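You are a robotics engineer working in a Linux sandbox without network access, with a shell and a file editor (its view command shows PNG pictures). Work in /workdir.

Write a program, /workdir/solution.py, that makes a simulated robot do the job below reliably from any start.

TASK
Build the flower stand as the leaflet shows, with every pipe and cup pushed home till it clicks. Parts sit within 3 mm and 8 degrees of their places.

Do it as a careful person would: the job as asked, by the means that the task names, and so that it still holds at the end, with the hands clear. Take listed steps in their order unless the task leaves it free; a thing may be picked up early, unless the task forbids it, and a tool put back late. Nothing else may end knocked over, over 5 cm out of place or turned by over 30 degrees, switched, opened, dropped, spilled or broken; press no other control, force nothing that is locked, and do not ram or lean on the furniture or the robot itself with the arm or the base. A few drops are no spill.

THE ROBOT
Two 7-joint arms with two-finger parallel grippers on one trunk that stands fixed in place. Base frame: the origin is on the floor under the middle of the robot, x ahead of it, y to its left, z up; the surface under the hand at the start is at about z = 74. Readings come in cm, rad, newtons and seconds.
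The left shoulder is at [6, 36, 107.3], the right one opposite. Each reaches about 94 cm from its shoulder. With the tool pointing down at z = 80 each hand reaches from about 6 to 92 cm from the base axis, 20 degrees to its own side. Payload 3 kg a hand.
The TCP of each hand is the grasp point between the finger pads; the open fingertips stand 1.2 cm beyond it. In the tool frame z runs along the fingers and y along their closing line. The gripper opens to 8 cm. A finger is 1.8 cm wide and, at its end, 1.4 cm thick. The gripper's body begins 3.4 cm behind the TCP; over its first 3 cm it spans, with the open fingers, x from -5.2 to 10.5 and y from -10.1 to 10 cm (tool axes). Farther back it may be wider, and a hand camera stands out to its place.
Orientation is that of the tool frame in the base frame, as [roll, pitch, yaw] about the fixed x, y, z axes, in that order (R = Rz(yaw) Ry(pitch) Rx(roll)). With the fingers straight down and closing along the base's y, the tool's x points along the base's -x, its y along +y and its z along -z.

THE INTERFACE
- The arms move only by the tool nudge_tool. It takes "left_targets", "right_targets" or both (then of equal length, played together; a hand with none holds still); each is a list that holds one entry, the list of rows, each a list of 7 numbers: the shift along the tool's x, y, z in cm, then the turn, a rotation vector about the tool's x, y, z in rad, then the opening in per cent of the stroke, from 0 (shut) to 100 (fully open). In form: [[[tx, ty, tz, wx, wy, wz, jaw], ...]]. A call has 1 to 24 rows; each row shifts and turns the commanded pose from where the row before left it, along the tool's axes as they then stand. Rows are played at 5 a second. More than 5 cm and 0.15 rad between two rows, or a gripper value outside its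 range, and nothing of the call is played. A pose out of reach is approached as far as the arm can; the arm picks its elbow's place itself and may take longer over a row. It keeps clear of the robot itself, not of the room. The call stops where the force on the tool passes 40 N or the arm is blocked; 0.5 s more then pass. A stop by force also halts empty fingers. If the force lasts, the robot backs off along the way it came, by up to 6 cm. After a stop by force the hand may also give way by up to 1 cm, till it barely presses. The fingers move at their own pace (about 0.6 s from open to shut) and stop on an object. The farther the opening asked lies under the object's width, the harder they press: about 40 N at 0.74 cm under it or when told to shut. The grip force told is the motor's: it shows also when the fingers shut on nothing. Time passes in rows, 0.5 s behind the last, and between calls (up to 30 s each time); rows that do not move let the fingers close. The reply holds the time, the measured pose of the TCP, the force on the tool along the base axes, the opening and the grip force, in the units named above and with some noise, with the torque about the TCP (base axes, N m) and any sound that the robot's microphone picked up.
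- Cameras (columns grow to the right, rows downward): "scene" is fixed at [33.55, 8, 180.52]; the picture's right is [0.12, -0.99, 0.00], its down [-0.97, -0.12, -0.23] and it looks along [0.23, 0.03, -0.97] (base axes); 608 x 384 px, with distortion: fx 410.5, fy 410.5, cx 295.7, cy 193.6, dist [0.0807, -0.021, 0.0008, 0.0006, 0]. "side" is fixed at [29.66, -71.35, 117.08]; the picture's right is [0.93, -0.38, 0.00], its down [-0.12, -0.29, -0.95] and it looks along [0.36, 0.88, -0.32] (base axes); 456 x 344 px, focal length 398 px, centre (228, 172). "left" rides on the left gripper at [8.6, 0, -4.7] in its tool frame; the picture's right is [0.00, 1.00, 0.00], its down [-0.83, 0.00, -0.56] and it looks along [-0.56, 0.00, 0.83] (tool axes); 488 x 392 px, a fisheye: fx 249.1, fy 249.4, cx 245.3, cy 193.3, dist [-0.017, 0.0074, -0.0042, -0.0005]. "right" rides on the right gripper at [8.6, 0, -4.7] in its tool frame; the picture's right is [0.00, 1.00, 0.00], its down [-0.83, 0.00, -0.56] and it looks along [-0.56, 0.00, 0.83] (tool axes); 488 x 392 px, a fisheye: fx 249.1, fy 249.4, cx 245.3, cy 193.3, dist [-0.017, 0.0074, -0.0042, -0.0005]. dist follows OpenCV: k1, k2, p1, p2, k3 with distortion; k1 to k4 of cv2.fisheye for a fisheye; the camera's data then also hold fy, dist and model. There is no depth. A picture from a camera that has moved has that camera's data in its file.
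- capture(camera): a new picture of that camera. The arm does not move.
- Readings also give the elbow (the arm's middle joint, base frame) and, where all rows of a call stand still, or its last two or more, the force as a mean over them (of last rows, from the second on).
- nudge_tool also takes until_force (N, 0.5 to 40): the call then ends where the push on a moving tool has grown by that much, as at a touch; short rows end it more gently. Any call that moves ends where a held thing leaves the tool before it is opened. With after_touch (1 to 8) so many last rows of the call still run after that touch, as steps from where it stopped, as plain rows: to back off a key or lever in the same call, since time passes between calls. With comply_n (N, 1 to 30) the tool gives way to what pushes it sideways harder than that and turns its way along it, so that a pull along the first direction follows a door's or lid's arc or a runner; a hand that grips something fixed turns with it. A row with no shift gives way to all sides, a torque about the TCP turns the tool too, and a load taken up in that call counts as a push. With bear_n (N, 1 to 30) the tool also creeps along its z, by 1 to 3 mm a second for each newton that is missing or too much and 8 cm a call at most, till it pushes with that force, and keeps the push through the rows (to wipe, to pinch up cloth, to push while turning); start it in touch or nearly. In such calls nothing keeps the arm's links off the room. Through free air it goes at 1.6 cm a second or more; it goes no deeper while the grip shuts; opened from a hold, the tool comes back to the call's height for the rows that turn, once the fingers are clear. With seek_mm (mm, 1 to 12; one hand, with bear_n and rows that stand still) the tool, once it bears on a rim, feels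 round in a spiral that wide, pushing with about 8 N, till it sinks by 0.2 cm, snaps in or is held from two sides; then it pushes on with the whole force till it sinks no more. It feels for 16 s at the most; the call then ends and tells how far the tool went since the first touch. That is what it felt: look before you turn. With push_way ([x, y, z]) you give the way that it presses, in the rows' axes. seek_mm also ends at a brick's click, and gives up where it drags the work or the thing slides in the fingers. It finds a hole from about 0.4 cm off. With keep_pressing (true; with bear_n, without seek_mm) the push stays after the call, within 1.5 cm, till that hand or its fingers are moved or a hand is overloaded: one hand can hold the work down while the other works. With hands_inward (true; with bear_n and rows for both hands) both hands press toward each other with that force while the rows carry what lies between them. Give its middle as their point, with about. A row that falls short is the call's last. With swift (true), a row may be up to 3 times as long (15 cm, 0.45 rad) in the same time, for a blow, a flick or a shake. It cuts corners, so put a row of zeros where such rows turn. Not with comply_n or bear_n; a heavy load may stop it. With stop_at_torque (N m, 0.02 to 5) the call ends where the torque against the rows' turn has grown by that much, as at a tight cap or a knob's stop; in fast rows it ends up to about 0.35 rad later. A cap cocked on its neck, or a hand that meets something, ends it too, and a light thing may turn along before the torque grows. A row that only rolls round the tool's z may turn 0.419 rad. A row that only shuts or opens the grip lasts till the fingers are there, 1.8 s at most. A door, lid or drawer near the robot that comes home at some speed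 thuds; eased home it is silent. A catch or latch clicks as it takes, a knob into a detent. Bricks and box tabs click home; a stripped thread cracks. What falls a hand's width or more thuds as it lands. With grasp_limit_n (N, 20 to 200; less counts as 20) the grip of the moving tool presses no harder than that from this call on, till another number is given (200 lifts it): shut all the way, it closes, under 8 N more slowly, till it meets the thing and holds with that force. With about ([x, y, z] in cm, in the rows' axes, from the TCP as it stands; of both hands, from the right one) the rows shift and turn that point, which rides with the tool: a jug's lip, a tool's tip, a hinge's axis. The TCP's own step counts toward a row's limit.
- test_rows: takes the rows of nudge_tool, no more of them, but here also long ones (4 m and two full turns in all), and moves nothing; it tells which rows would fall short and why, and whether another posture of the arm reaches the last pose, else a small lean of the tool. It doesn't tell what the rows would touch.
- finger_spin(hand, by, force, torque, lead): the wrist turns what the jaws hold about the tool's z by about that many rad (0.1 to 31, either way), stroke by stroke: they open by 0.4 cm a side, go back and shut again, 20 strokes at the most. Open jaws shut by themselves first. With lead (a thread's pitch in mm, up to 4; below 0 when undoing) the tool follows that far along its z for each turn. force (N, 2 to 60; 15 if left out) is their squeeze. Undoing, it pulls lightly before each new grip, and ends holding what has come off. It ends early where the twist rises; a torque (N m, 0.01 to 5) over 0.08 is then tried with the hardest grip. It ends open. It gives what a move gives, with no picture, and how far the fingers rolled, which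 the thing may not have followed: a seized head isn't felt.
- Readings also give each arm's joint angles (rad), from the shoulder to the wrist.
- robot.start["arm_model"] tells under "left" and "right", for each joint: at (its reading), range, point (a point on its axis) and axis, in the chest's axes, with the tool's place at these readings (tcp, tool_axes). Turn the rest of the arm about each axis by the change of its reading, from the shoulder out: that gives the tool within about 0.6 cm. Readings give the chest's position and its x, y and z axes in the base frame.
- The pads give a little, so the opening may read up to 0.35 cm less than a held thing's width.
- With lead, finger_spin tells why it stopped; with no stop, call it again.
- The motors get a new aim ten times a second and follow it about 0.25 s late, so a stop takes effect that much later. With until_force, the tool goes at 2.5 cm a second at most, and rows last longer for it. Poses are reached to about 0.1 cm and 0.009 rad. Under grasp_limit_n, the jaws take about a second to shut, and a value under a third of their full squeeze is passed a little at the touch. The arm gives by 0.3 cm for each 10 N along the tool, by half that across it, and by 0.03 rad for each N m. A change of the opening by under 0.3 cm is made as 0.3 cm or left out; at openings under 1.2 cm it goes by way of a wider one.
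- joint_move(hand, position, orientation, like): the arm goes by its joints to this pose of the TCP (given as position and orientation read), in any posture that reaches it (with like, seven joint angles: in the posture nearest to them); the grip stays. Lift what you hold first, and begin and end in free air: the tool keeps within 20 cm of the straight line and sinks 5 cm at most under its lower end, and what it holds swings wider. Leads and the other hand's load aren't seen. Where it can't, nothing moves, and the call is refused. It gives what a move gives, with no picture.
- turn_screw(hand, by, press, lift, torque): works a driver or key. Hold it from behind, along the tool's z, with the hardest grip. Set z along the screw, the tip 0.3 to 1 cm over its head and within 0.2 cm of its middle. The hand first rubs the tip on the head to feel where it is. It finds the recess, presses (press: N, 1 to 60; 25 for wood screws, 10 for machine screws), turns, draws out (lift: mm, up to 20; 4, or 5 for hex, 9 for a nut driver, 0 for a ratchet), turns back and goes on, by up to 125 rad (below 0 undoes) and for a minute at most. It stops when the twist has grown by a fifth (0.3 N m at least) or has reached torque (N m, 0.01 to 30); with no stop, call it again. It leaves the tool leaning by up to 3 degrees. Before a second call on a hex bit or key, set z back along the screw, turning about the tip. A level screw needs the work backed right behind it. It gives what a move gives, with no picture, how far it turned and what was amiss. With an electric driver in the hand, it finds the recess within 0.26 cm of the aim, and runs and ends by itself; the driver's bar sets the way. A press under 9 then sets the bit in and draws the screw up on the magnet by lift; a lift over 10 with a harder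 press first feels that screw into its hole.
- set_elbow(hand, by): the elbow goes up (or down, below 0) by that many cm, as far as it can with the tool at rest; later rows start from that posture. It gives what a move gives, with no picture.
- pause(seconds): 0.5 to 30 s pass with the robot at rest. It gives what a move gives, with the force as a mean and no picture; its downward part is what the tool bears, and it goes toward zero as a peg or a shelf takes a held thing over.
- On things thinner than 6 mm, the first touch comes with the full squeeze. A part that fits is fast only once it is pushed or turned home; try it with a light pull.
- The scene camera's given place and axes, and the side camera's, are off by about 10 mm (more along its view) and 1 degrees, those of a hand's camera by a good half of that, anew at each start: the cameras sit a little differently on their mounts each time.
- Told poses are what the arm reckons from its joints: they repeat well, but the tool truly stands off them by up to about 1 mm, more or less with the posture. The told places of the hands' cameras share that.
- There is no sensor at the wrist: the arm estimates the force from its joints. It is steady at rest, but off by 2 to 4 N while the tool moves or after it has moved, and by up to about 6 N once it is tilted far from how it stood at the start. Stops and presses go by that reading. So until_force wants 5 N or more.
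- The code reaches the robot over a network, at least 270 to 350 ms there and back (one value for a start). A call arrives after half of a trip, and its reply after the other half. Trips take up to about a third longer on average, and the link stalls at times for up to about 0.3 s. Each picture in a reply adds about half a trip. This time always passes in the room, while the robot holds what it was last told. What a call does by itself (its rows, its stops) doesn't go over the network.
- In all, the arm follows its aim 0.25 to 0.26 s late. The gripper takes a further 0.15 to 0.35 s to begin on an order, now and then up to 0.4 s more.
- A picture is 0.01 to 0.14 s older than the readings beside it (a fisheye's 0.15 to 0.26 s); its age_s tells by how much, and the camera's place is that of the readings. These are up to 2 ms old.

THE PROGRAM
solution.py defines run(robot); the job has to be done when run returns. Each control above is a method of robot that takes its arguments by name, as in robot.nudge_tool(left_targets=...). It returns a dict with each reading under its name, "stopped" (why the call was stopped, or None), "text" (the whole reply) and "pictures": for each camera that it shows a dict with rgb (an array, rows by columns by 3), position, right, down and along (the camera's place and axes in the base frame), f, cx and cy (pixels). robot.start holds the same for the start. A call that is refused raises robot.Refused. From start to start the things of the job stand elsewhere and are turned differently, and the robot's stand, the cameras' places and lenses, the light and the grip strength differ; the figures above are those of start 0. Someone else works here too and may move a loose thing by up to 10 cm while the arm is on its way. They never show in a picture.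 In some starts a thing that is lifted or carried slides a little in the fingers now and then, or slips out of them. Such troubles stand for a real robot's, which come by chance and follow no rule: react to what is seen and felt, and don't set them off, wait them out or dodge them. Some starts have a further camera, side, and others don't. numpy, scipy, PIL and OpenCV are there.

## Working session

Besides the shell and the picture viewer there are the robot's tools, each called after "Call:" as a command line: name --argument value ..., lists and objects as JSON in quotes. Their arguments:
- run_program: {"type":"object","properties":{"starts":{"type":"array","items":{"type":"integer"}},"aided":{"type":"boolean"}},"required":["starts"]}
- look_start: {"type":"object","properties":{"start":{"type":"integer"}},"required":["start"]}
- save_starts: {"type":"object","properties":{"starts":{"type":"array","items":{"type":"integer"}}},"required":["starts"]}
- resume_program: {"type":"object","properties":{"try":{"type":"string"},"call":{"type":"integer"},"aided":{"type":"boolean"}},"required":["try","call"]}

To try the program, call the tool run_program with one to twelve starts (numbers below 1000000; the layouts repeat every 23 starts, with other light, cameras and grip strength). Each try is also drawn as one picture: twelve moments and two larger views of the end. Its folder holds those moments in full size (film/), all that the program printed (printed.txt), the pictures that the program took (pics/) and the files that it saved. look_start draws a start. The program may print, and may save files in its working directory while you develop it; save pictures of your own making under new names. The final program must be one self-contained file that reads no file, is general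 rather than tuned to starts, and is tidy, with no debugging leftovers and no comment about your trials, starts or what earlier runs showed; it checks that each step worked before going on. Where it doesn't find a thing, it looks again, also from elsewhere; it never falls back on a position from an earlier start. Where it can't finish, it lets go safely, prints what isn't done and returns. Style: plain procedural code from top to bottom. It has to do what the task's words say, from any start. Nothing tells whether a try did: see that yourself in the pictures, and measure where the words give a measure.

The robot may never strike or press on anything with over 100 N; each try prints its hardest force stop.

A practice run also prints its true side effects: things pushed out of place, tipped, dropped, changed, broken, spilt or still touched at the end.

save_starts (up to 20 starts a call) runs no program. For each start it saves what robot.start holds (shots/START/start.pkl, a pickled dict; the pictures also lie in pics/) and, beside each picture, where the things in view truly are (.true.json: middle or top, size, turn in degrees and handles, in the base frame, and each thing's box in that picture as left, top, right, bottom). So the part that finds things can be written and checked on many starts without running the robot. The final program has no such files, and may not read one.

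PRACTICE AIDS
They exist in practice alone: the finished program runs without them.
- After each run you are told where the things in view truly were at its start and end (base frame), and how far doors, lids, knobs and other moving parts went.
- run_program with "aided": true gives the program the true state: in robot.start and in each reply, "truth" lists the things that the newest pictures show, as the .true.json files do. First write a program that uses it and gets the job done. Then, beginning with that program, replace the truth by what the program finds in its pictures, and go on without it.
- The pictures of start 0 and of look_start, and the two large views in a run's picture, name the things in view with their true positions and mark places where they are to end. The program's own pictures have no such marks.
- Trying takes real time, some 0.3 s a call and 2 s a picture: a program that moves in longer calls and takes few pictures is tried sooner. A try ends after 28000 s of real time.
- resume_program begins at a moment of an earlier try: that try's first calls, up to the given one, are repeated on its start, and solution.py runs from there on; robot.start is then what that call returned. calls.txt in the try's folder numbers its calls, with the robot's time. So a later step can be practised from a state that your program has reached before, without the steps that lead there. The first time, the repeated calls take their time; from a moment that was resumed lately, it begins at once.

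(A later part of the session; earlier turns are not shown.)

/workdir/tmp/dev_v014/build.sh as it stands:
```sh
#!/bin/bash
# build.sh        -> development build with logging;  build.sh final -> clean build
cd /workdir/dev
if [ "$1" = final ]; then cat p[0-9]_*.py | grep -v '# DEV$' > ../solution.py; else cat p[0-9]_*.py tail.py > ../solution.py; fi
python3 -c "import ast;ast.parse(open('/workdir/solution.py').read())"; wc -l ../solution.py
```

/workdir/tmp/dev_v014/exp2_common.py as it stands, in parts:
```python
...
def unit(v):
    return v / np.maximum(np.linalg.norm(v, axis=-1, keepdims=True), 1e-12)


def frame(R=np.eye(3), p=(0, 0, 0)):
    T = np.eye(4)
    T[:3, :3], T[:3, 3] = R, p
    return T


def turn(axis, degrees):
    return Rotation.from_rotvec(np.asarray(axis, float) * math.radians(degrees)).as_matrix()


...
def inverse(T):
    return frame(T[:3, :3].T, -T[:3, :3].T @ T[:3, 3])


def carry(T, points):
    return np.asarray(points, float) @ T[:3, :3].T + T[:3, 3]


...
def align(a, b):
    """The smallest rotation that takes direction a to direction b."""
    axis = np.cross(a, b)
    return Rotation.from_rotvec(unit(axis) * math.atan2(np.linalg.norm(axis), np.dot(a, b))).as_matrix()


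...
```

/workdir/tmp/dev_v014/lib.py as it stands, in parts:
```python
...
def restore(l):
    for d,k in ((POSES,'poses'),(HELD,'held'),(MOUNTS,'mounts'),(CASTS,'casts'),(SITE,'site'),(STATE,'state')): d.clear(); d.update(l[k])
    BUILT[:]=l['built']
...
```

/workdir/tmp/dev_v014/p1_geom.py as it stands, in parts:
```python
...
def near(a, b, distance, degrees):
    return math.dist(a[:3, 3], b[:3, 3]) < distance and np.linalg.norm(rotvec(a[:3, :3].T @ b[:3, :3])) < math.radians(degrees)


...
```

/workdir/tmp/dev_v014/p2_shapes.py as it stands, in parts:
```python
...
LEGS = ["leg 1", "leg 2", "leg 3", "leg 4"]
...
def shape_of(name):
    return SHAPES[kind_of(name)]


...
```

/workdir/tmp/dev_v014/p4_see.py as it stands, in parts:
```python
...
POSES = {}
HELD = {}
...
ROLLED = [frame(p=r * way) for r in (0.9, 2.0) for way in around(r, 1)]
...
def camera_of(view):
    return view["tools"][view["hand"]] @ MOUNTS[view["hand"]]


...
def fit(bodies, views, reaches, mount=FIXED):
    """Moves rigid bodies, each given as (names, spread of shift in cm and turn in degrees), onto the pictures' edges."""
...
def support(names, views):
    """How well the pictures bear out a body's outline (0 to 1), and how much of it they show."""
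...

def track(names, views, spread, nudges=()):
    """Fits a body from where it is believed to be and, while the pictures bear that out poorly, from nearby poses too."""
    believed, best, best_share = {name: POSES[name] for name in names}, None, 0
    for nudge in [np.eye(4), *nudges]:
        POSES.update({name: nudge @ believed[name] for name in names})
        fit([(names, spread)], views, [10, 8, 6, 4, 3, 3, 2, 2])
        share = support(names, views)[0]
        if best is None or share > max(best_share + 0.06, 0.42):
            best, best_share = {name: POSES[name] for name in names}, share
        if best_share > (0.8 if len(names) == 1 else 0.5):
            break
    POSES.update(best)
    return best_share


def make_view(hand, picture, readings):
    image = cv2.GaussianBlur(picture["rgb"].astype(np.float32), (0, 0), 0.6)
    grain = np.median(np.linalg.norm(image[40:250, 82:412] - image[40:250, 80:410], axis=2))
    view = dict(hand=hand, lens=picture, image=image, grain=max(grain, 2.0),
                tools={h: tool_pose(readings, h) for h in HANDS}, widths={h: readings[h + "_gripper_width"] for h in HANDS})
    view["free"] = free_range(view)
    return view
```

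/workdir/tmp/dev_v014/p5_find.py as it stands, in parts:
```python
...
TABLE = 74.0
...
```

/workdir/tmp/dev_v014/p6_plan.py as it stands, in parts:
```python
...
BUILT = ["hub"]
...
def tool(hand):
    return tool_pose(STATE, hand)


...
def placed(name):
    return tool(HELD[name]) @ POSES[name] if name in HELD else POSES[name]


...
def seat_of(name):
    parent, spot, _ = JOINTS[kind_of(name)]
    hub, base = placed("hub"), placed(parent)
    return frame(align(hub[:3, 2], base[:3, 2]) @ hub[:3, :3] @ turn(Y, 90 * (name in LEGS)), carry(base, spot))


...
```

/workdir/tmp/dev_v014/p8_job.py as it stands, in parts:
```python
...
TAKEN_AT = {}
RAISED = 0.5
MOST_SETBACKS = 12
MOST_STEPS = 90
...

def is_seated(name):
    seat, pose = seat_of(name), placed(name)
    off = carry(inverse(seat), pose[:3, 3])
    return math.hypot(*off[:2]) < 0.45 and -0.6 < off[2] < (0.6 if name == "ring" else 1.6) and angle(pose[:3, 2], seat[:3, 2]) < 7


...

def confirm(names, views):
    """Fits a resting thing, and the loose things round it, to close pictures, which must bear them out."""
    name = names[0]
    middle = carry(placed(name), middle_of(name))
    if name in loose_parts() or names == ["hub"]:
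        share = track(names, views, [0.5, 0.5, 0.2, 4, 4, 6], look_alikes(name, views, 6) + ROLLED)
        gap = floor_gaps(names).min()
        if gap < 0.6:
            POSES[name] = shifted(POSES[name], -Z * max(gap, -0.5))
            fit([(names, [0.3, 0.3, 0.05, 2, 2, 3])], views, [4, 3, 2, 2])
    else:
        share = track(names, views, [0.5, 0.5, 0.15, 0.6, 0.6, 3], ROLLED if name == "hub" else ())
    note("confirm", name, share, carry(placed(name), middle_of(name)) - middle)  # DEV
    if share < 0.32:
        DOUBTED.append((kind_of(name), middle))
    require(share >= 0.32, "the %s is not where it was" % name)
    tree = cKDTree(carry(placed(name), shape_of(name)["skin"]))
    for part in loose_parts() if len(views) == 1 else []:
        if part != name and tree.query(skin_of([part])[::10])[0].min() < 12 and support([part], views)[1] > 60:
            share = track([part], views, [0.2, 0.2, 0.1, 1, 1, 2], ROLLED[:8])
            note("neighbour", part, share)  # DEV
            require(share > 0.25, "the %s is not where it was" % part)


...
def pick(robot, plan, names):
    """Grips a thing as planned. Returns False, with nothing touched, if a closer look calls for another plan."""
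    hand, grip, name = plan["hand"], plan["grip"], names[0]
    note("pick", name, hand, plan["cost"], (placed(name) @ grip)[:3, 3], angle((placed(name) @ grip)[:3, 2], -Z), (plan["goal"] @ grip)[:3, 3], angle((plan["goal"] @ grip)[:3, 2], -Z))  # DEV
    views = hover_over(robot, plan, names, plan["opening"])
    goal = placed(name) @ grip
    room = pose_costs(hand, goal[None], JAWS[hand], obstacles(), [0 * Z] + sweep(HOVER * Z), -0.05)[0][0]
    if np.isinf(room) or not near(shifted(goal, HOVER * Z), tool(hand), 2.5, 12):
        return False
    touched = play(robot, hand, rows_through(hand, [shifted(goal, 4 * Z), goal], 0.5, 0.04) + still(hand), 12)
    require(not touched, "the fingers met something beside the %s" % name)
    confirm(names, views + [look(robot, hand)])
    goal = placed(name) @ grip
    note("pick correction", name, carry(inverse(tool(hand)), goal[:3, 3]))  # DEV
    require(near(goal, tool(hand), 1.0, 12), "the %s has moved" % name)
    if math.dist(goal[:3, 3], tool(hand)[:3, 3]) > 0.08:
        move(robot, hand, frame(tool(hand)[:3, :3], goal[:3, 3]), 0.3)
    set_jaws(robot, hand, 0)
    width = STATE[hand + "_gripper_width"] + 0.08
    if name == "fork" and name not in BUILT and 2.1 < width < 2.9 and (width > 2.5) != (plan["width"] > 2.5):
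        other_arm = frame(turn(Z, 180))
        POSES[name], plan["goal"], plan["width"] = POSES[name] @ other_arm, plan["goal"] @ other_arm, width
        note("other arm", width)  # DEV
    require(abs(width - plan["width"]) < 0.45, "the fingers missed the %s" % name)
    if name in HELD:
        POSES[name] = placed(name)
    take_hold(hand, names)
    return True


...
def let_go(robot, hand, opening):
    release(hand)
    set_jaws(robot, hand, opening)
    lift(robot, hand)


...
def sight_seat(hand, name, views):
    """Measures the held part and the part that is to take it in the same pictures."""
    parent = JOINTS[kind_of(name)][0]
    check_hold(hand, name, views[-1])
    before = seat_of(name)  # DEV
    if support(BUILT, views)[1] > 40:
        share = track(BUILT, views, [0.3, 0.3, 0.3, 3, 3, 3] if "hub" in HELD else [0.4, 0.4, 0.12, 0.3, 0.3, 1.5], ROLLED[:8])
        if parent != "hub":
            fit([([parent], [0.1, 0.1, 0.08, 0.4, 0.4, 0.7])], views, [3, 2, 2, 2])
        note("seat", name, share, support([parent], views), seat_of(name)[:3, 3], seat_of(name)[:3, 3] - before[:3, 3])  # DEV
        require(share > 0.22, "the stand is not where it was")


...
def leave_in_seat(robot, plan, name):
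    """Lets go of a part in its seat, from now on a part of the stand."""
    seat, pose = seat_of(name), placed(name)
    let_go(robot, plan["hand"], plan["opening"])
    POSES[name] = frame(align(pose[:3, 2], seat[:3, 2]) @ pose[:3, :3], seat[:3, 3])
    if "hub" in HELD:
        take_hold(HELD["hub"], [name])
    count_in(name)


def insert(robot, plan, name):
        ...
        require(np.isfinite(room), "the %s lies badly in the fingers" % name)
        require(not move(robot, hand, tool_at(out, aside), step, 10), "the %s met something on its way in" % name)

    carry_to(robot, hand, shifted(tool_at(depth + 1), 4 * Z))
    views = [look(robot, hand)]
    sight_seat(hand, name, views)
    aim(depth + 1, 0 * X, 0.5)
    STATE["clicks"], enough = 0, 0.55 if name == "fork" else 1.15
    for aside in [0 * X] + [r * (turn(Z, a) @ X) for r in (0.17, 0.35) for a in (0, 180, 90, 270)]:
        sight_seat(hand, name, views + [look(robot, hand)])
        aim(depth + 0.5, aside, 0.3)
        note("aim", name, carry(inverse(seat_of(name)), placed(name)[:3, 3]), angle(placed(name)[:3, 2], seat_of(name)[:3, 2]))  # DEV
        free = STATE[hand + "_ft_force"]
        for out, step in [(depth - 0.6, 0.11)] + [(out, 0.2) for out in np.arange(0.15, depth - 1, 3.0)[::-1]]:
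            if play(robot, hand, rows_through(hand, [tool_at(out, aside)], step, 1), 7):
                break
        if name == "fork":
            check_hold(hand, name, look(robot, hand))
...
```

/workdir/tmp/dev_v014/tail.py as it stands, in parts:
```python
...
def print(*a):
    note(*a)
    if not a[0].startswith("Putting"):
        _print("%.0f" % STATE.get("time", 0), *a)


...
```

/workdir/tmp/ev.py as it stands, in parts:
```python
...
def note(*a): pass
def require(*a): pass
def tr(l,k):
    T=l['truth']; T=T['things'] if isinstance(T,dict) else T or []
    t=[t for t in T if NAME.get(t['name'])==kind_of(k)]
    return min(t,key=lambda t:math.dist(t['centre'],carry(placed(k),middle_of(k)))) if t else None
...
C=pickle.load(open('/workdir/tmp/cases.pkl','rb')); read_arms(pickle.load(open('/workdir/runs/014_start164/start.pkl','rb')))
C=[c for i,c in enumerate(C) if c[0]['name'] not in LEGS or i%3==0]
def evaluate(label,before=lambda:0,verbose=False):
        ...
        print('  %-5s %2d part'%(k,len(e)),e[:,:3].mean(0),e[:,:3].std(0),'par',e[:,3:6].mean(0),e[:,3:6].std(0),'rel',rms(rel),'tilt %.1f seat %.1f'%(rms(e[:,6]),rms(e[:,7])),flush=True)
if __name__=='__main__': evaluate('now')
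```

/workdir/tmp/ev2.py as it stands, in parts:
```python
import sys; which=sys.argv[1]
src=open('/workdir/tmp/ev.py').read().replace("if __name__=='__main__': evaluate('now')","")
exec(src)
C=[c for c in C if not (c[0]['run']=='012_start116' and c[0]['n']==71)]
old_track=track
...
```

```bash
cd /workdir; export OMP_NUM_THREADS=1; cat > tmp/a1.py <<'E'
src=open('/workdir/tmp/ev.py').read().replace("if __name__=='__main__': evaluate('now')","").replace("C=[c for i,c in enumerate(C) if c[0]['name'] not in LEGS or i%3==0]","")
exec(src)
for r,a,b in C:
    if r['name'] in LEGS and r['run'][:3] in('014','013'):
        restore(a); s0=seat_of(r['name']); t=tr(a,'hub')
        restore(b); s=seat_of(r['name'])
        print(r['run'],r['name'],'before z %.2f slope %.1f'%(s0[2,3],np.degrees(s0[2,2])),'after z %.2f slope %.1f'%(s[2,3],np.degrees(s[2,2])),'foot gap %.2f'%(s[2,3]+12.5*s[2,2]-76.6), 'true',t and (t['centre'][2]-1.1,t['tilt']))
E
python3 tmp/a1.py
```

```text
013_start119 leg 1 before z 77.17 slope -0.6 after z 77.06 slope -0.5 foot gap 0.35 true (77.2, 0)
013_start119 leg 2 before z 77.08 slope -0.1 after z 77.02 slope -0.7 foot gap 0.27 true (77.10000000000001, 0)
013_start119 leg 3 before z 77.17 slope -0.5 after z 77.09 slope 0.1 foot gap 0.52 true (77.2, 1)
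013_start119 leg 4 before z 77.29 slope 1.1 after z 77.21 slope -0.2 foot gap 0.56 true (77.10000000000001, 0)
013_start127 leg 1 before z 76.98 slope -0.6 after z 77.03 slope -0.7 foot gap 0.28 true (77.10000000000001, 0)
013_start127 leg 2 before z 77.02 slope -0.2 after z 77.09 slope -0.9 foot gap 0.30 true (77.10000000000001, 0)
013_start127 leg 3 before z 77.13 slope 0.1 after z 77.15 slope -0.2 foot gap 0.51 true (77.2, 1)
013_start127 leg 4 before z 77.28 slope 1.0 after z 77.44 slope -1.8 foot gap 0.46 true (77.2, 0)
013_start135 leg 1 before z 77.13 slope -0.8 after z 76.99 slope -1.0 foot gap 0.19 true (77.10000000000001, 0)
013_start135 leg 2 before z 77.12 slope -0.0 after z 77.07 slope -1.1 foot gap 0.22 true (77.10000000000001, 0)
013_start135 leg 3 before z 77.25 slope 0.2 after z 77.16 slope -0.6 foot gap 0.43 true (77.2, 1)
013_start135 leg 4 before z 77.19 slope -0.6 after z 77.19 slope -1.0 foot gap 0.37 true (77.10000000000001, 0)
014_start163 leg 1 before z 76.92 slope -1.4 after z 77.01 slope -0.8 foot gap 0.23 true (77.10000000000001, 0)
014_start163 leg 2 before z 77.18 slope -0.3 after z 77.16 slope -1.9 foot gap 0.13 true (77.2, 0)
014_start163 leg 3 before z 77.15 slope 0.2 after z 77.03 slope -0.7 foot gap 0.28 true (77.10000000000001, 0)
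014_start163 leg 4 before z 77.42 slope 1.2 after z 77.43 slope -2.3 foot gap 0.34 true (77.2, 0)
014_start164 leg 1 before z 77.09 slope -1.6 after z 77.07 slope -0.8 foot gap 0.30 true (77.2, 0)
014_start164 leg 2 before z 77.11 slope -0.8 after z 77.12 slope -1.5 foot gap 0.19 true (77.10000000000001, 0)
014_start164 leg 3 before z 77.40 slope 0.9 after z 77.19 slope -1.7 foot gap 0.22 true (77.2, 0)
014_start164 leg 4 before z 77.28 slope 0.7 after z 77.17 slope -1.4 foot gap 0.26 true (77.10000000000001, 0)
014_start170 leg 1 before z 77.04 slope -1.0 after z 77.04 slope -1.2 foot gap 0.17 true (77.10000000000001, 0)
014_start170 leg 2 before z 77.11 slope -1.1 after z 77.00 slope -1.4 foot gap 0.09 true (77.10000000000001, 0)
014_start170 leg 3 before z 77.27 slope 1.1 after z 77.05 slope -0.5 foot gap 0.35 true (77.2, 1)
014_start170 leg 4 before z 77.20 slope -0.1 after z 77.11 slope -1.6 foot gap 0.17 true (77.2, 0)
014_start172 leg 1 before z 77.01 slope -1.6 after z 77.03 slope -1.1 foot gap 0.18 true (77.10000000000001, 0)
014_start172 leg 2 before z 77.06 slope -0.7 after z 77.04 slope -0.3 foot gap 0.36 true (77.10000000000001, 0)
014_start172 leg 3 before z 77.16 slope 0.3 after z 77.17 slope -1.5 foot gap 0.25 true (77.2, 1)
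014_start172 leg 4 before z 77.26 slope 0.5 after z 77.13 slope -1.2 foot gap 0.26 true (77.10000000000001, 0)
014_start178 leg 1 before z 77.03 slope -1.9 after z 77.03 slope -0.8 foot gap 0.26 true (77.10000000000001, 0)
014_start178 leg 2 before z 77.14 slope -0.1 after z 77.11 slope -1.7 foot gap 0.13 true (77.0, 0)
014_start178 leg 3 before z 77.17 slope -1.0 after z 77.08 slope -1.4 foot gap 0.16 true (77.10000000000001, 0)
014_start178 leg 4 before z 77.30 slope 0.2 after z 77.20 slope -0.8 foot gap 0.41 true (77.10000000000001, 1)
014_start179 leg 1 before z 76.85 slope -2.5 after z 76.92 slope -1.0 foot gap 0.11 true (77.10000000000001, 0)
014_start179 leg 2 before z 77.10 slope -0.9 after z 76.92 slope -1.6 foot gap -0.02 true (77.10000000000001, 1)
014_start179 leg 3 before z 77.09 slope -0.9 after z 76.88 slope -1.2 foot gap 0.02 true (77.10000000000001, 1)
014_start179 leg 4 before z 77.39 slope 1.4 after z 77.10 slope -0.3 foot gap 0.43 true (77.10000000000001, 0)
014_start182 leg 1 before z 76.97 slope -0.9 after z 77.15 slope -1.2 foot gap 0.30 true (77.10000000000001, 0)
014_start182 leg 2 before z 77.03 slope -0.1 after z 77.06 slope -2.1 foot gap 0.01 true (77.0, 1)
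014_start182 leg 3 before z 77.01 slope -0.8 after z 77.22 slope -1.2 foot gap 0.36 true (77.0, 1)
014_start182 leg 4 before z 77.19 slope -0.3 after z 77.31 slope -1.8 foot gap 0.31 true (77.2, 0)
014_start183 leg 1 before z 76.96 slope -1.3 after z 76.99 slope -0.9 foot gap 0.18 true (77.10000000000001, 0)
014_start183 leg 2 before z 77.01 slope -0.4 after z 76.97 slope 0.0 foot gap 0.37 true (77.0, 0)
014_start183 leg 3 before z 77.11 slope 0.3 after z 77.00 slope -0.5 foot gap 0.30 true (77.10000000000001, 1)
014_start183 leg 4 before z 77.11 slope 0.5 after z 77.06 slope -0.7 foot gap 0.32 true (77.10000000000001, 0)
```

```bash
cd /workdir; export OMP_NUM_THREADS=1; python3 - <<'E'
import re
p='dev/p4_see.py'; s=open(p).read()
a=s.index('def track('); b=s.index('def make_view')
s=s[:a]+'''def track(names, views, spread, nudges=()):
    """Fits a body close to where it is believed to be; a freer fit, from there or from nearby poses, has to suit the pictures better."""
    believed, marks = {name: POSES[name] for name in names}, shape_of(names[0])["skin"][::50]
    fit([(names, 0.15 * np.array(spread))], views, [4, 3, 2, 2])
    best, best_share = {name: POSES[name] for name in names}, support(names, views)[0]
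    for n, nudge in enumerate([np.eye(4), *nudges]):
        POSES.update({name: nudge @ believed[name] for name in names})
        fit([(names, spread)], views, [10, 8, 6, 4, 3, 3, 2, 2])
        share, jump = support(names, views)[0], np.linalg.norm(carry(POSES[names[0]] - best[names[0]], marks), axis=1).max()
        if share > (max(best_share + 0.06, 0.42) if n else best_share + 0.03) + 0.02 * min(jump, 2):
            best, best_share = {name: POSES[name] for name in names}, share
        if best_share > (0.8 if len(names) == 1 else 0.5):
            break
    POSES.update(best)
    return best_share


'''+s[b:]
open(p,'w').write(s)
p='dev/p8_job.py'; s=open(p).read()
s=s.replace('''RAISED = 0.5
''','''SUSPECTED = set()
STANDING, RAISED = TABLE + 2.6, 0.6
SLIDING = [0.4, 0.4, 0.02, 0.05, 0.05, 2]
''')
s=s.replace('''def confirm(names, views):''','''def level_stand(views):
    """A stand that seems about level on the board, or just over it in a hand, is level, with its parts in their seats."""
    hub, holder = placed("hub"), tool(HELD["hub"]) if "hub" in HELD else np.eye(4)
    level = frame(align(hub[:3, 2], Z) @ hub[:3, :3], [*hub[:2, 3], STANDING + RAISED * ("hub" in HELD)])
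    if near(hub, level, 0.6, 5):
        for name in BUILT:
            POSES[name] = inverse(holder) @ (level @ inverse(hub) @ placed(name) if name in ["hub"] + LEGS else in_seat(name))
        fit([(BUILT, SLIDING)], views, [4, 3, 2, 2])


def confirm(names, views):''')
s=s.replace('''    note("confirm", name''','''    if name == "hub":
        level_stand(views)
    note("confirm", name''')
s=s.replace('''            require(share > 0.25, "the %s is not where it was" % part)''','''            if share < 0.25 and part not in SUSPECTED:
                SUSPECTED.add(part)
                require(False, "the %s is not where it was" % part)''')
s=s.replace('''require(abs(width - plan["width"]) < 0.45,''','''require(width > 1.1 and abs(width - plan["width"]) < 0.8,''')
s=s.replace('''        share = track(BUILT, views, [0.3, 0.3, 0.3, 3, 3, 3] if "hub" in HELD else [0.4, 0.4, 0.12, 0.3, 0.3, 1.5], ROLLED[:8])
        if parent != "hub":
            fit([([parent], [0.1, 0.1, 0.08, 0.4, 0.4, 0.7])], views, [3, 2, 2, 2])''','''        share = track(BUILT, views, [0.3, 0.3, 0.3, 3, 3, 3] if "hub" in HELD else [0.4, 0.4, 0.12, 0.3, 0.3, 1.5], ROLLED[:8])
        level_stand(views)
        if parent != "hub":
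            fit([([parent], [0.1, 0.1, 0.02, 0.2, 0.2, 0.7])], views, [3, 2, 2, 2])''')
s=s.replace('''    seat, pose = seat_of(name), placed(name)
    let_go(robot, plan["hand"], plan["opening"])
    POSES[name] = frame(align(pose[:3, 2], seat[:3, 2]) @ pose[:3, :3], seat[:3, 3])
''','''    let_go(robot, plan["hand"], plan["opening"])
    POSES[name] = in_seat(name)
''')
s=s.replace('''def is_seated(name):''','''def in_seat(name):
    """A part's pose when it is set straight and home in its seat, turned as it is."""
    seat, pose = seat_of(name), placed(name)
    return frame(align(pose[:3, 2], seat[:3, 2]) @ pose[:3, :3], seat[:3, 3])


def is_seated(name):''')
open(p,'w').write(s)
E
cat > tmp/ev3.py <<'E'
import sys; which=sys.argv[1]
src=open('/workdir/tmp/ev.py').read().replace("if __name__=='__main__': evaluate('now')","").replace("C=[c for i,c in enumerate(C) if c[0]['name'] not in LEGS or i%3==0]","")
exec(src)
RAISED=0.5
C=[c for c in C if not (c[0]['run']=='012_start116' and c[0]['n']==71)]
if which=='a':
    C=[c for c in C if c[0]['name'] in LEGS and c[0]['run'][:3]!='011']; evaluate('legs',verbose=True)
else:
    C=[c for c in C if c[0]['name'] not in LEGS]; evaluate('rest',verbose=True)
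E
(python3 tmp/ev3.py a > tmp/b1.txt &  python3 tmp/ev3.py b > tmp/b2.txt; wait); cat tmp/b1.txt tmp/b2.txt
```

```text
    012_start133 45 leg 4 12 [ 0.05  0.04 -0.1  -0.48  0.4   0.06  0.69  0.  ]
    012_start133 66 leg 4 12 [ 0.06 -0.06 -0.09 -0.47  0.4   0.09  0.09  0.  ]
    014_start179 45 leg 4 78 [-0.06 -0.02 -0.32 -0.1  -0.01  0.    0.55  0.  ]
legs
  leg   77 part [ 0.01  0.01 -0.02] [0.04 0.05 0.07] par [0.03 0.03 0.  ] [0.1  0.08 0.05] rel [0.11 0.08 0.08] tilt 0.6 seat 0.0
    011_start2 52 upright 89 [ 0.   -0.05  0.06  0.04 -0.01  0.03 -3.44  0.03]
    012_start116 53 ring 11 [-0.06  0.09 -0.14 -0.12  0.08  0.58 -0.94  0.8 ]
    012_start120 106 long riser 50 [ 0.05 -0.08 -0.05 -0.21  0.11 -0.08  0.34  0.  ]
    013_start127 99 short riser 69 [ 0.09 -0.02 -0.06  0.06  0.06 -0.07  3.73  0.12]
    014_start164 68 short riser 88 [ 0.2   0.02  0.18  0.12  0.02 -0.07 -7.27  0.15]
    014_start170 123 short riser 74 [ 0.19 -0.04 -0.04  0.13 -0.03 -0.08  3.6   0.08]
    014_start183 70 upright 64 [ 0.17  0.01  0.02  0.08  0.02  0.01 -3.74  0.02]
rest
  pipe  51 part [ 0.06  0.   -0.03] [0.08 0.04 0.06] par [ 0.05  0.01 -0.04] [0.11 0.06 0.05] rel [0.1  0.06 0.08] tilt 1.7 seat 0.1
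  ring  21 part [-0.    0.02 -0.12] [0.05 0.04 0.04] par [-0.01 -0.01 -0.01] [0.06 0.05 0.13] rel [0.05 0.07 0.18] tilt 1.2 seat 0.2
  fork  17 part [-0.02 -0.01 -0.02] [0.07 0.05 0.06] par [-0.03  0.   -0.06] [0.05 0.05 0.01] rel [0.06 0.06 0.07] tilt 0.5 seat 0.1
  cup   27 part [ 0.05  0.   -0.01] [0.06 0.05 0.05] par [ 0.01 -0.01 -0.09] [0.06 0.06 0.03] rel [0.1  0.06 0.09] tilt 0.8 seat 0.1
```

```bash
cd /workdir; export OMP_NUM_THREADS=1; python3 - <<'E'
p='dev/p8_job.py'; s=open(p).read()
s=s.replace("if near(hub, level, 0.6, 5):","if near(hub, level, 0.8, 5):")
s=s.replace('''SLIDING = [''','''PROBES = [(0, 0), (0.22, 0), (-0.22, 0), (0, 0.2), (0, -0.2), (0.45, 0), (-0.45, 0), (0.25, 0.3), (-0.25, -0.3), (0.25, -0.3), (-0.25, 0.3)]
SLIDING = [''')
s=s.replace('''    for aside in [0 * X] + [r * (turn(Z, a) @ X) for r in (0.17, 0.35) for a in (0, 180, 90, 270)]:
''','''    to_camera = unit(carry(inverse(seat_of(name)), camera_of(views[0])[:3, 3]) * [1, 1, 0])
    for aside in np.array(PROBES) @ [to_camera, np.cross(Z, to_camera)]:
''')
open(p,'w').write(s)
E
dev/build.sh; cat dev/mock.py | head -80; (python3 dev/mock.py 0 6 > tmp/b1.txt & python3 dev/mock.py 13 21 > tmp/b2.txt; wait); cat tmp/b1.txt tmp/b2.txt
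```

```text
1921 ../solution.py
# kinematic stand-in for the robot: checks plans and logic on the true layouts, without pictures
exec(open('/workdir/dev/lib.py').read())
cv2.setNumThreads(1)
MOST_SETBACKS=2
def note(*a): pass
class Mock:
    class Refused(Exception): pass
    def __init__(s,n):
        s.start=pickle.load(open('/workdir/shots/%d/start.pkl'%n,'rb')); read_arms(s.start); s.t=0; s.calls=0; s.worst=9
        s.q={h:np.array(s.start[h+'_joint angles']) for h in HANDS}; s.T={h:tool_pose(s.start,h) for h in HANDS}; s.w={h:8. for h in HANDS}
    def reply(s,stopped=None,text=''):
        r=dict(stopped=stopped,text=text,time=s.t)
        for h in HANDS: r.update({h+'_position':s.T[h][:3,3].copy(),h+'_orientation':Rotation.from_matrix(s.T[h][:3,:3]).as_euler('xyz'),h+'_joint angles':s.q[h],h+'_gripper_width':s.w[h],h+'_ft_force':[0,0,0]})
        return r
    def nudge_tool(s,until_force=None,**kw):
        (k,(rows,)),=kw.items(); h=k[:-8]; assert len(rows)<=24; s.calls+=1; s.t+=.85
        for r in rows:
            assert np.linalg.norm(r[:3])<=5 and np.linalg.norm(r[3:6])<=.15 and 0<=r[6]<=100,r
            s.t+=max(.2,np.linalg.norm(r[:3])/2.5 if until_force else 0)
            s.T[h]=s.T[h]@twist(np.array(r[:6])); q,ok=solve_joints(h,s.T[h][None],s.q[h]); s.q[h]=q[0]
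            if not ok[0]: print('   !! out of reach',h,s.T[h][:3,3],q[0])
            s.w[h]=r[6]*.08 if r[6]>0 else s.width[h]
            if (until_force==5 or until_force==6 and len(rows)==13) and np.linalg.norm(r[:3])>0: return s.reply('as was asked') 
            if until_force and until_force>15: return s.reply('as was asked','heard: snap')
        return s.reply()
    def test_rows(s,**kw):
        (k,(rows,)),=kw.items(); assert len(rows)<=24; s.t+=.35; return dict(text='ok')
def look(robot,hand): robot.t+=1; return None
def confirm(names,views): pass
def check_hold(*a): pass
def sight_seat(*a): pass
_pick=pick
def pick(robot,plan,names):
    robot.width=dict(getattr(robot,'width',{}),**{plan['hand']:plan['width']-.12}); P=placed(names[0])@plan['grip']; G=plan['goal']@plan['grip']
    if VERB: print('  %3.0fs %-11s %s cost %.1f open %.1f  pick %s tilt %.0f  goal %s tilt %.0f'%(robot.t,names[0],plan['hand'][0],plan['cost'],plan['opening']-plan['width'],P[:3,3].round(0),angle(P[:3,2],-Z),G[:3,3].round(0),angle(G[:3,2],-Z)))
    SUM.append('%s%s%.1f'%(names[0][:2],'.' if plan['hand']=='left' else ':',plan['cost']) if names[0] not in LEGS[1:] and not (names[0]=='hub' and len(BUILT)>1) else ''); return _pick(robot,plan,names)
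_put=put_down
def put_down(robot,plan,name): _put(robot,plan,name); POSES[name]=plan['goal']; SUM.append('>')
_shove=shove
def shove(robot,plan,name): robot.width=dict(getattr(robot,'width',{}),**{plan['hand']:0}); _shove(robot,plan,name); POSES[name]=shifted(POSES[name],plan['distance']*plan['way']); SUM.append('shove %s %.1f %.1f'%(plan['way'],plan['distance'],plan['cost']))
def survey(robot):
    if not SITE: choose_site(); SUM.append('site %s %.0f |'%((SITE['pose'][:2,3]-POSES['board'][:2,3]).round(0),angle(SITE['pose'][:3,0],X)))
def prepare(n):
    reset(); views,L=load(RUNS[n]); P,M,C=pickle.load(open('/workdir/tmp/gt%d.pkl'%n,'rb')); POSES.update(P); MOUNTS.update(M); CASTS.update(C)
    if POSES['board'][0,0]<0: POSES['board']=POSES['board']@frame(turn(Z,180))
    for v in views: v['free']=free_range(v)
    find_leaflet(views); find_bare_table(views)
    for k in PARTS: POSES[k]=shifted(POSES[k],-Z*floor_gaps([k]).min())
    BUILT[1:]=[]; SITE.clear(); UNCLICKED.clear(); JAWS.update(left=8.,right=8.)
if __name__=='__main__':
  VERB='-v' in sys.argv
  for n in [int(a) for a in sys.argv[1:] if a.isdigit()]:
    prepare(n); SUM=[]; t0=time.time(); m=Mock(n); _print=print
    if not VERB: print=lambda *a: SUM.append('[%s]'%a[0]) if not a[0].startswith(('Putting','The fl')) else None
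    run(m); print=_print
    print(n,'cpu %.0f robot %.0f calls %d'%(time.time()-t0,m.t,m.calls),' '.join(x for x in SUM if x),flush=True)
def draw(fn,extra=()):
    im=np.full((560,900,3),255,np.uint8); c=POSES['board'][:3,3]
    def px(P): return np.int32(np.stack([450-(P[:,1]-c[1])*6.5,300-(P[:,0]-c[0])*6.5],1))
    if BARE:
        g=np.argwhere(BARE['room']>2)*.5+BARE['low']
        for u in px(g): cv2.circle(im,tuple(u),2,(235,235,235),-1)
    for k in POSES:
        P=carry(placed(k),shape_of(k)['skin']); col=(0,120,200) if k in FIXTURES else (200,0,0) if k in BUILT else (0,0,0) if k not in HELD else (0,0,255)
        for u in px(P): cv2.circle(im,tuple(u),1,col,-1)
        if k not in BUILT and k not in LEGS: cv2.putText(im,k,tuple(px(P.mean(0)[None])[0]+[15,0]),0,.4,(0,120,0),1)
    cv2.imwrite(fn,im); return imTraceback (most recent call last):
  File "/workdir/dev/mock.py", line 55, in <module>
    run(m); print=_print
    ~~~^^^
  File "/workdir/dev/p8_job.py", line 495, in run
    next_step(robot)
    ~~~~~~~~~^^^^^^^
  File "/workdir/dev/p8_job.py", line 447, in next_step
    fit_leg(robot, name)
    ~~~~~~~^^^^^^^^^^^^^
  File "/workdir/dev/p8_job.py", line 429, in fit_leg
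    insert(robot, plan, name)
    ~~~~~~^^^^^^^^^^^^^^^^^^^
  File "/workdir/dev/p8_job.py", line 320, in insert
    to_camera = unit(carry(inverse(seat_of(name)), camera_of(views[0])[:3, 3]) * [1, 1, 0])
                                                   ~~~~~~~~~^^^^^^^^^^
  File "/workdir/dev/p4_see.py", line 20, in camera_of
    return view["tools"][view["hand"]] @ MOUNTS[view["hand"]]
           ~~~~^^^^^^^^^
TypeError: 'NoneType' object is not subscriptable
Traceback (most recent call last):
  File "/workdir/dev/mock.py", line 55, in <module>
    run(m); print=_print
    ~~~^^^
  File "/workdir/dev/p8_job.py", line 495, in run
    next_step(robot)
    ~~~~~~~~~^^^^^^^
  File "/workdir/dev/p8_job.py", line 447, in next_step
    fit_leg(robot, name)
    ~~~~~~~^^^^^^^^^^^^^
  File "/workdir/dev/p8_job.py", line 429, in fit_leg
    insert(robot, plan, name)
    ~~~~~~^^^^^^^^^^^^^^^^^^^
  File "/workdir/dev/p8_job.py", line 320, in insert
    to_camera = unit(carry(inverse(seat_of(name)), camera_of(views[0])[:3, 3]) * [1, 1, 0])
                                                   ~~~~~~~~~^^^^^^^^^^
  File "/workdir/dev/p4_see.py", line 20, in camera_of
    return view["tools"][view["hand"]] @ MOUNTS[view["hand"]]
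           ~~~~^^^^^^^^^
TypeError: 'NoneType' object is not subscriptable
```

```bash
cd /workdir; export OMP_NUM_THREADS=1; sed -i 's/camera_of(views\[0\])\[:3, 3\]) \* \[1, 1, 0\])/carry(tool(hand), MOUNTS[hand][:3, 3])) * [1, 1, 0])/' dev/p8_job.py; dev/build.sh; (python3 dev/mock.py 0 6 > tmp/b1.txt & python3 dev/mock.py 13 21 > tmp/b2.txt; wait); cat tmp/b1.txt tmp/b2.txt; cp solution.py tmp/dev_v015
```

```text
1921 ../solution.py
0 cpu 68 robot 709 calls 237 site [-0. -0.] 90 | wi:0.9 > na:1.4 > up.4.2 > lo.3.0 > ri.3.6 > hu.0.3 > hu:0.9 le.0.7 up:1.9 ri.1.6 fo:0.6 fo.0.5 lo.1.0 sh:0.7 wi.0.4 na:0.7
6 cpu 49 robot 631 calls 214 site [4. 5.] 60 | wi.1.1 > hu:0.3 > hu:0.9 le.0.8 up.0.6 ri.1.5 fo:2.5 fo.0.5 lo:5.0 > lo:0.8 sh:2.4 wi.0.4 na:1.5
13 cpu 62 robot 705 calls 233 site [-4.  1.] 90 | wi:1.0 > up.3.3 > lo:3.9 > hu.0.3 > hu:0.9 le.0.7 up.0.8 ri.1.6 fo:5.7 > fo.1.6 fo.0.5 lo:2.1 sh:2.5 wi:0.3 na.1.6
21 cpu 56 robot 683 calls 233 site [-4.  5.] 60 | wi:1.1 > na:3.0 > lo.3.9 > hu.0.5 > hu:0.9 le.0.7 up:3.6 ri.1.4 fo.4.7 > fo.1.8 fo.0.5 lo.1.6 sh:1.8 wi.0.4 na:0.6
```

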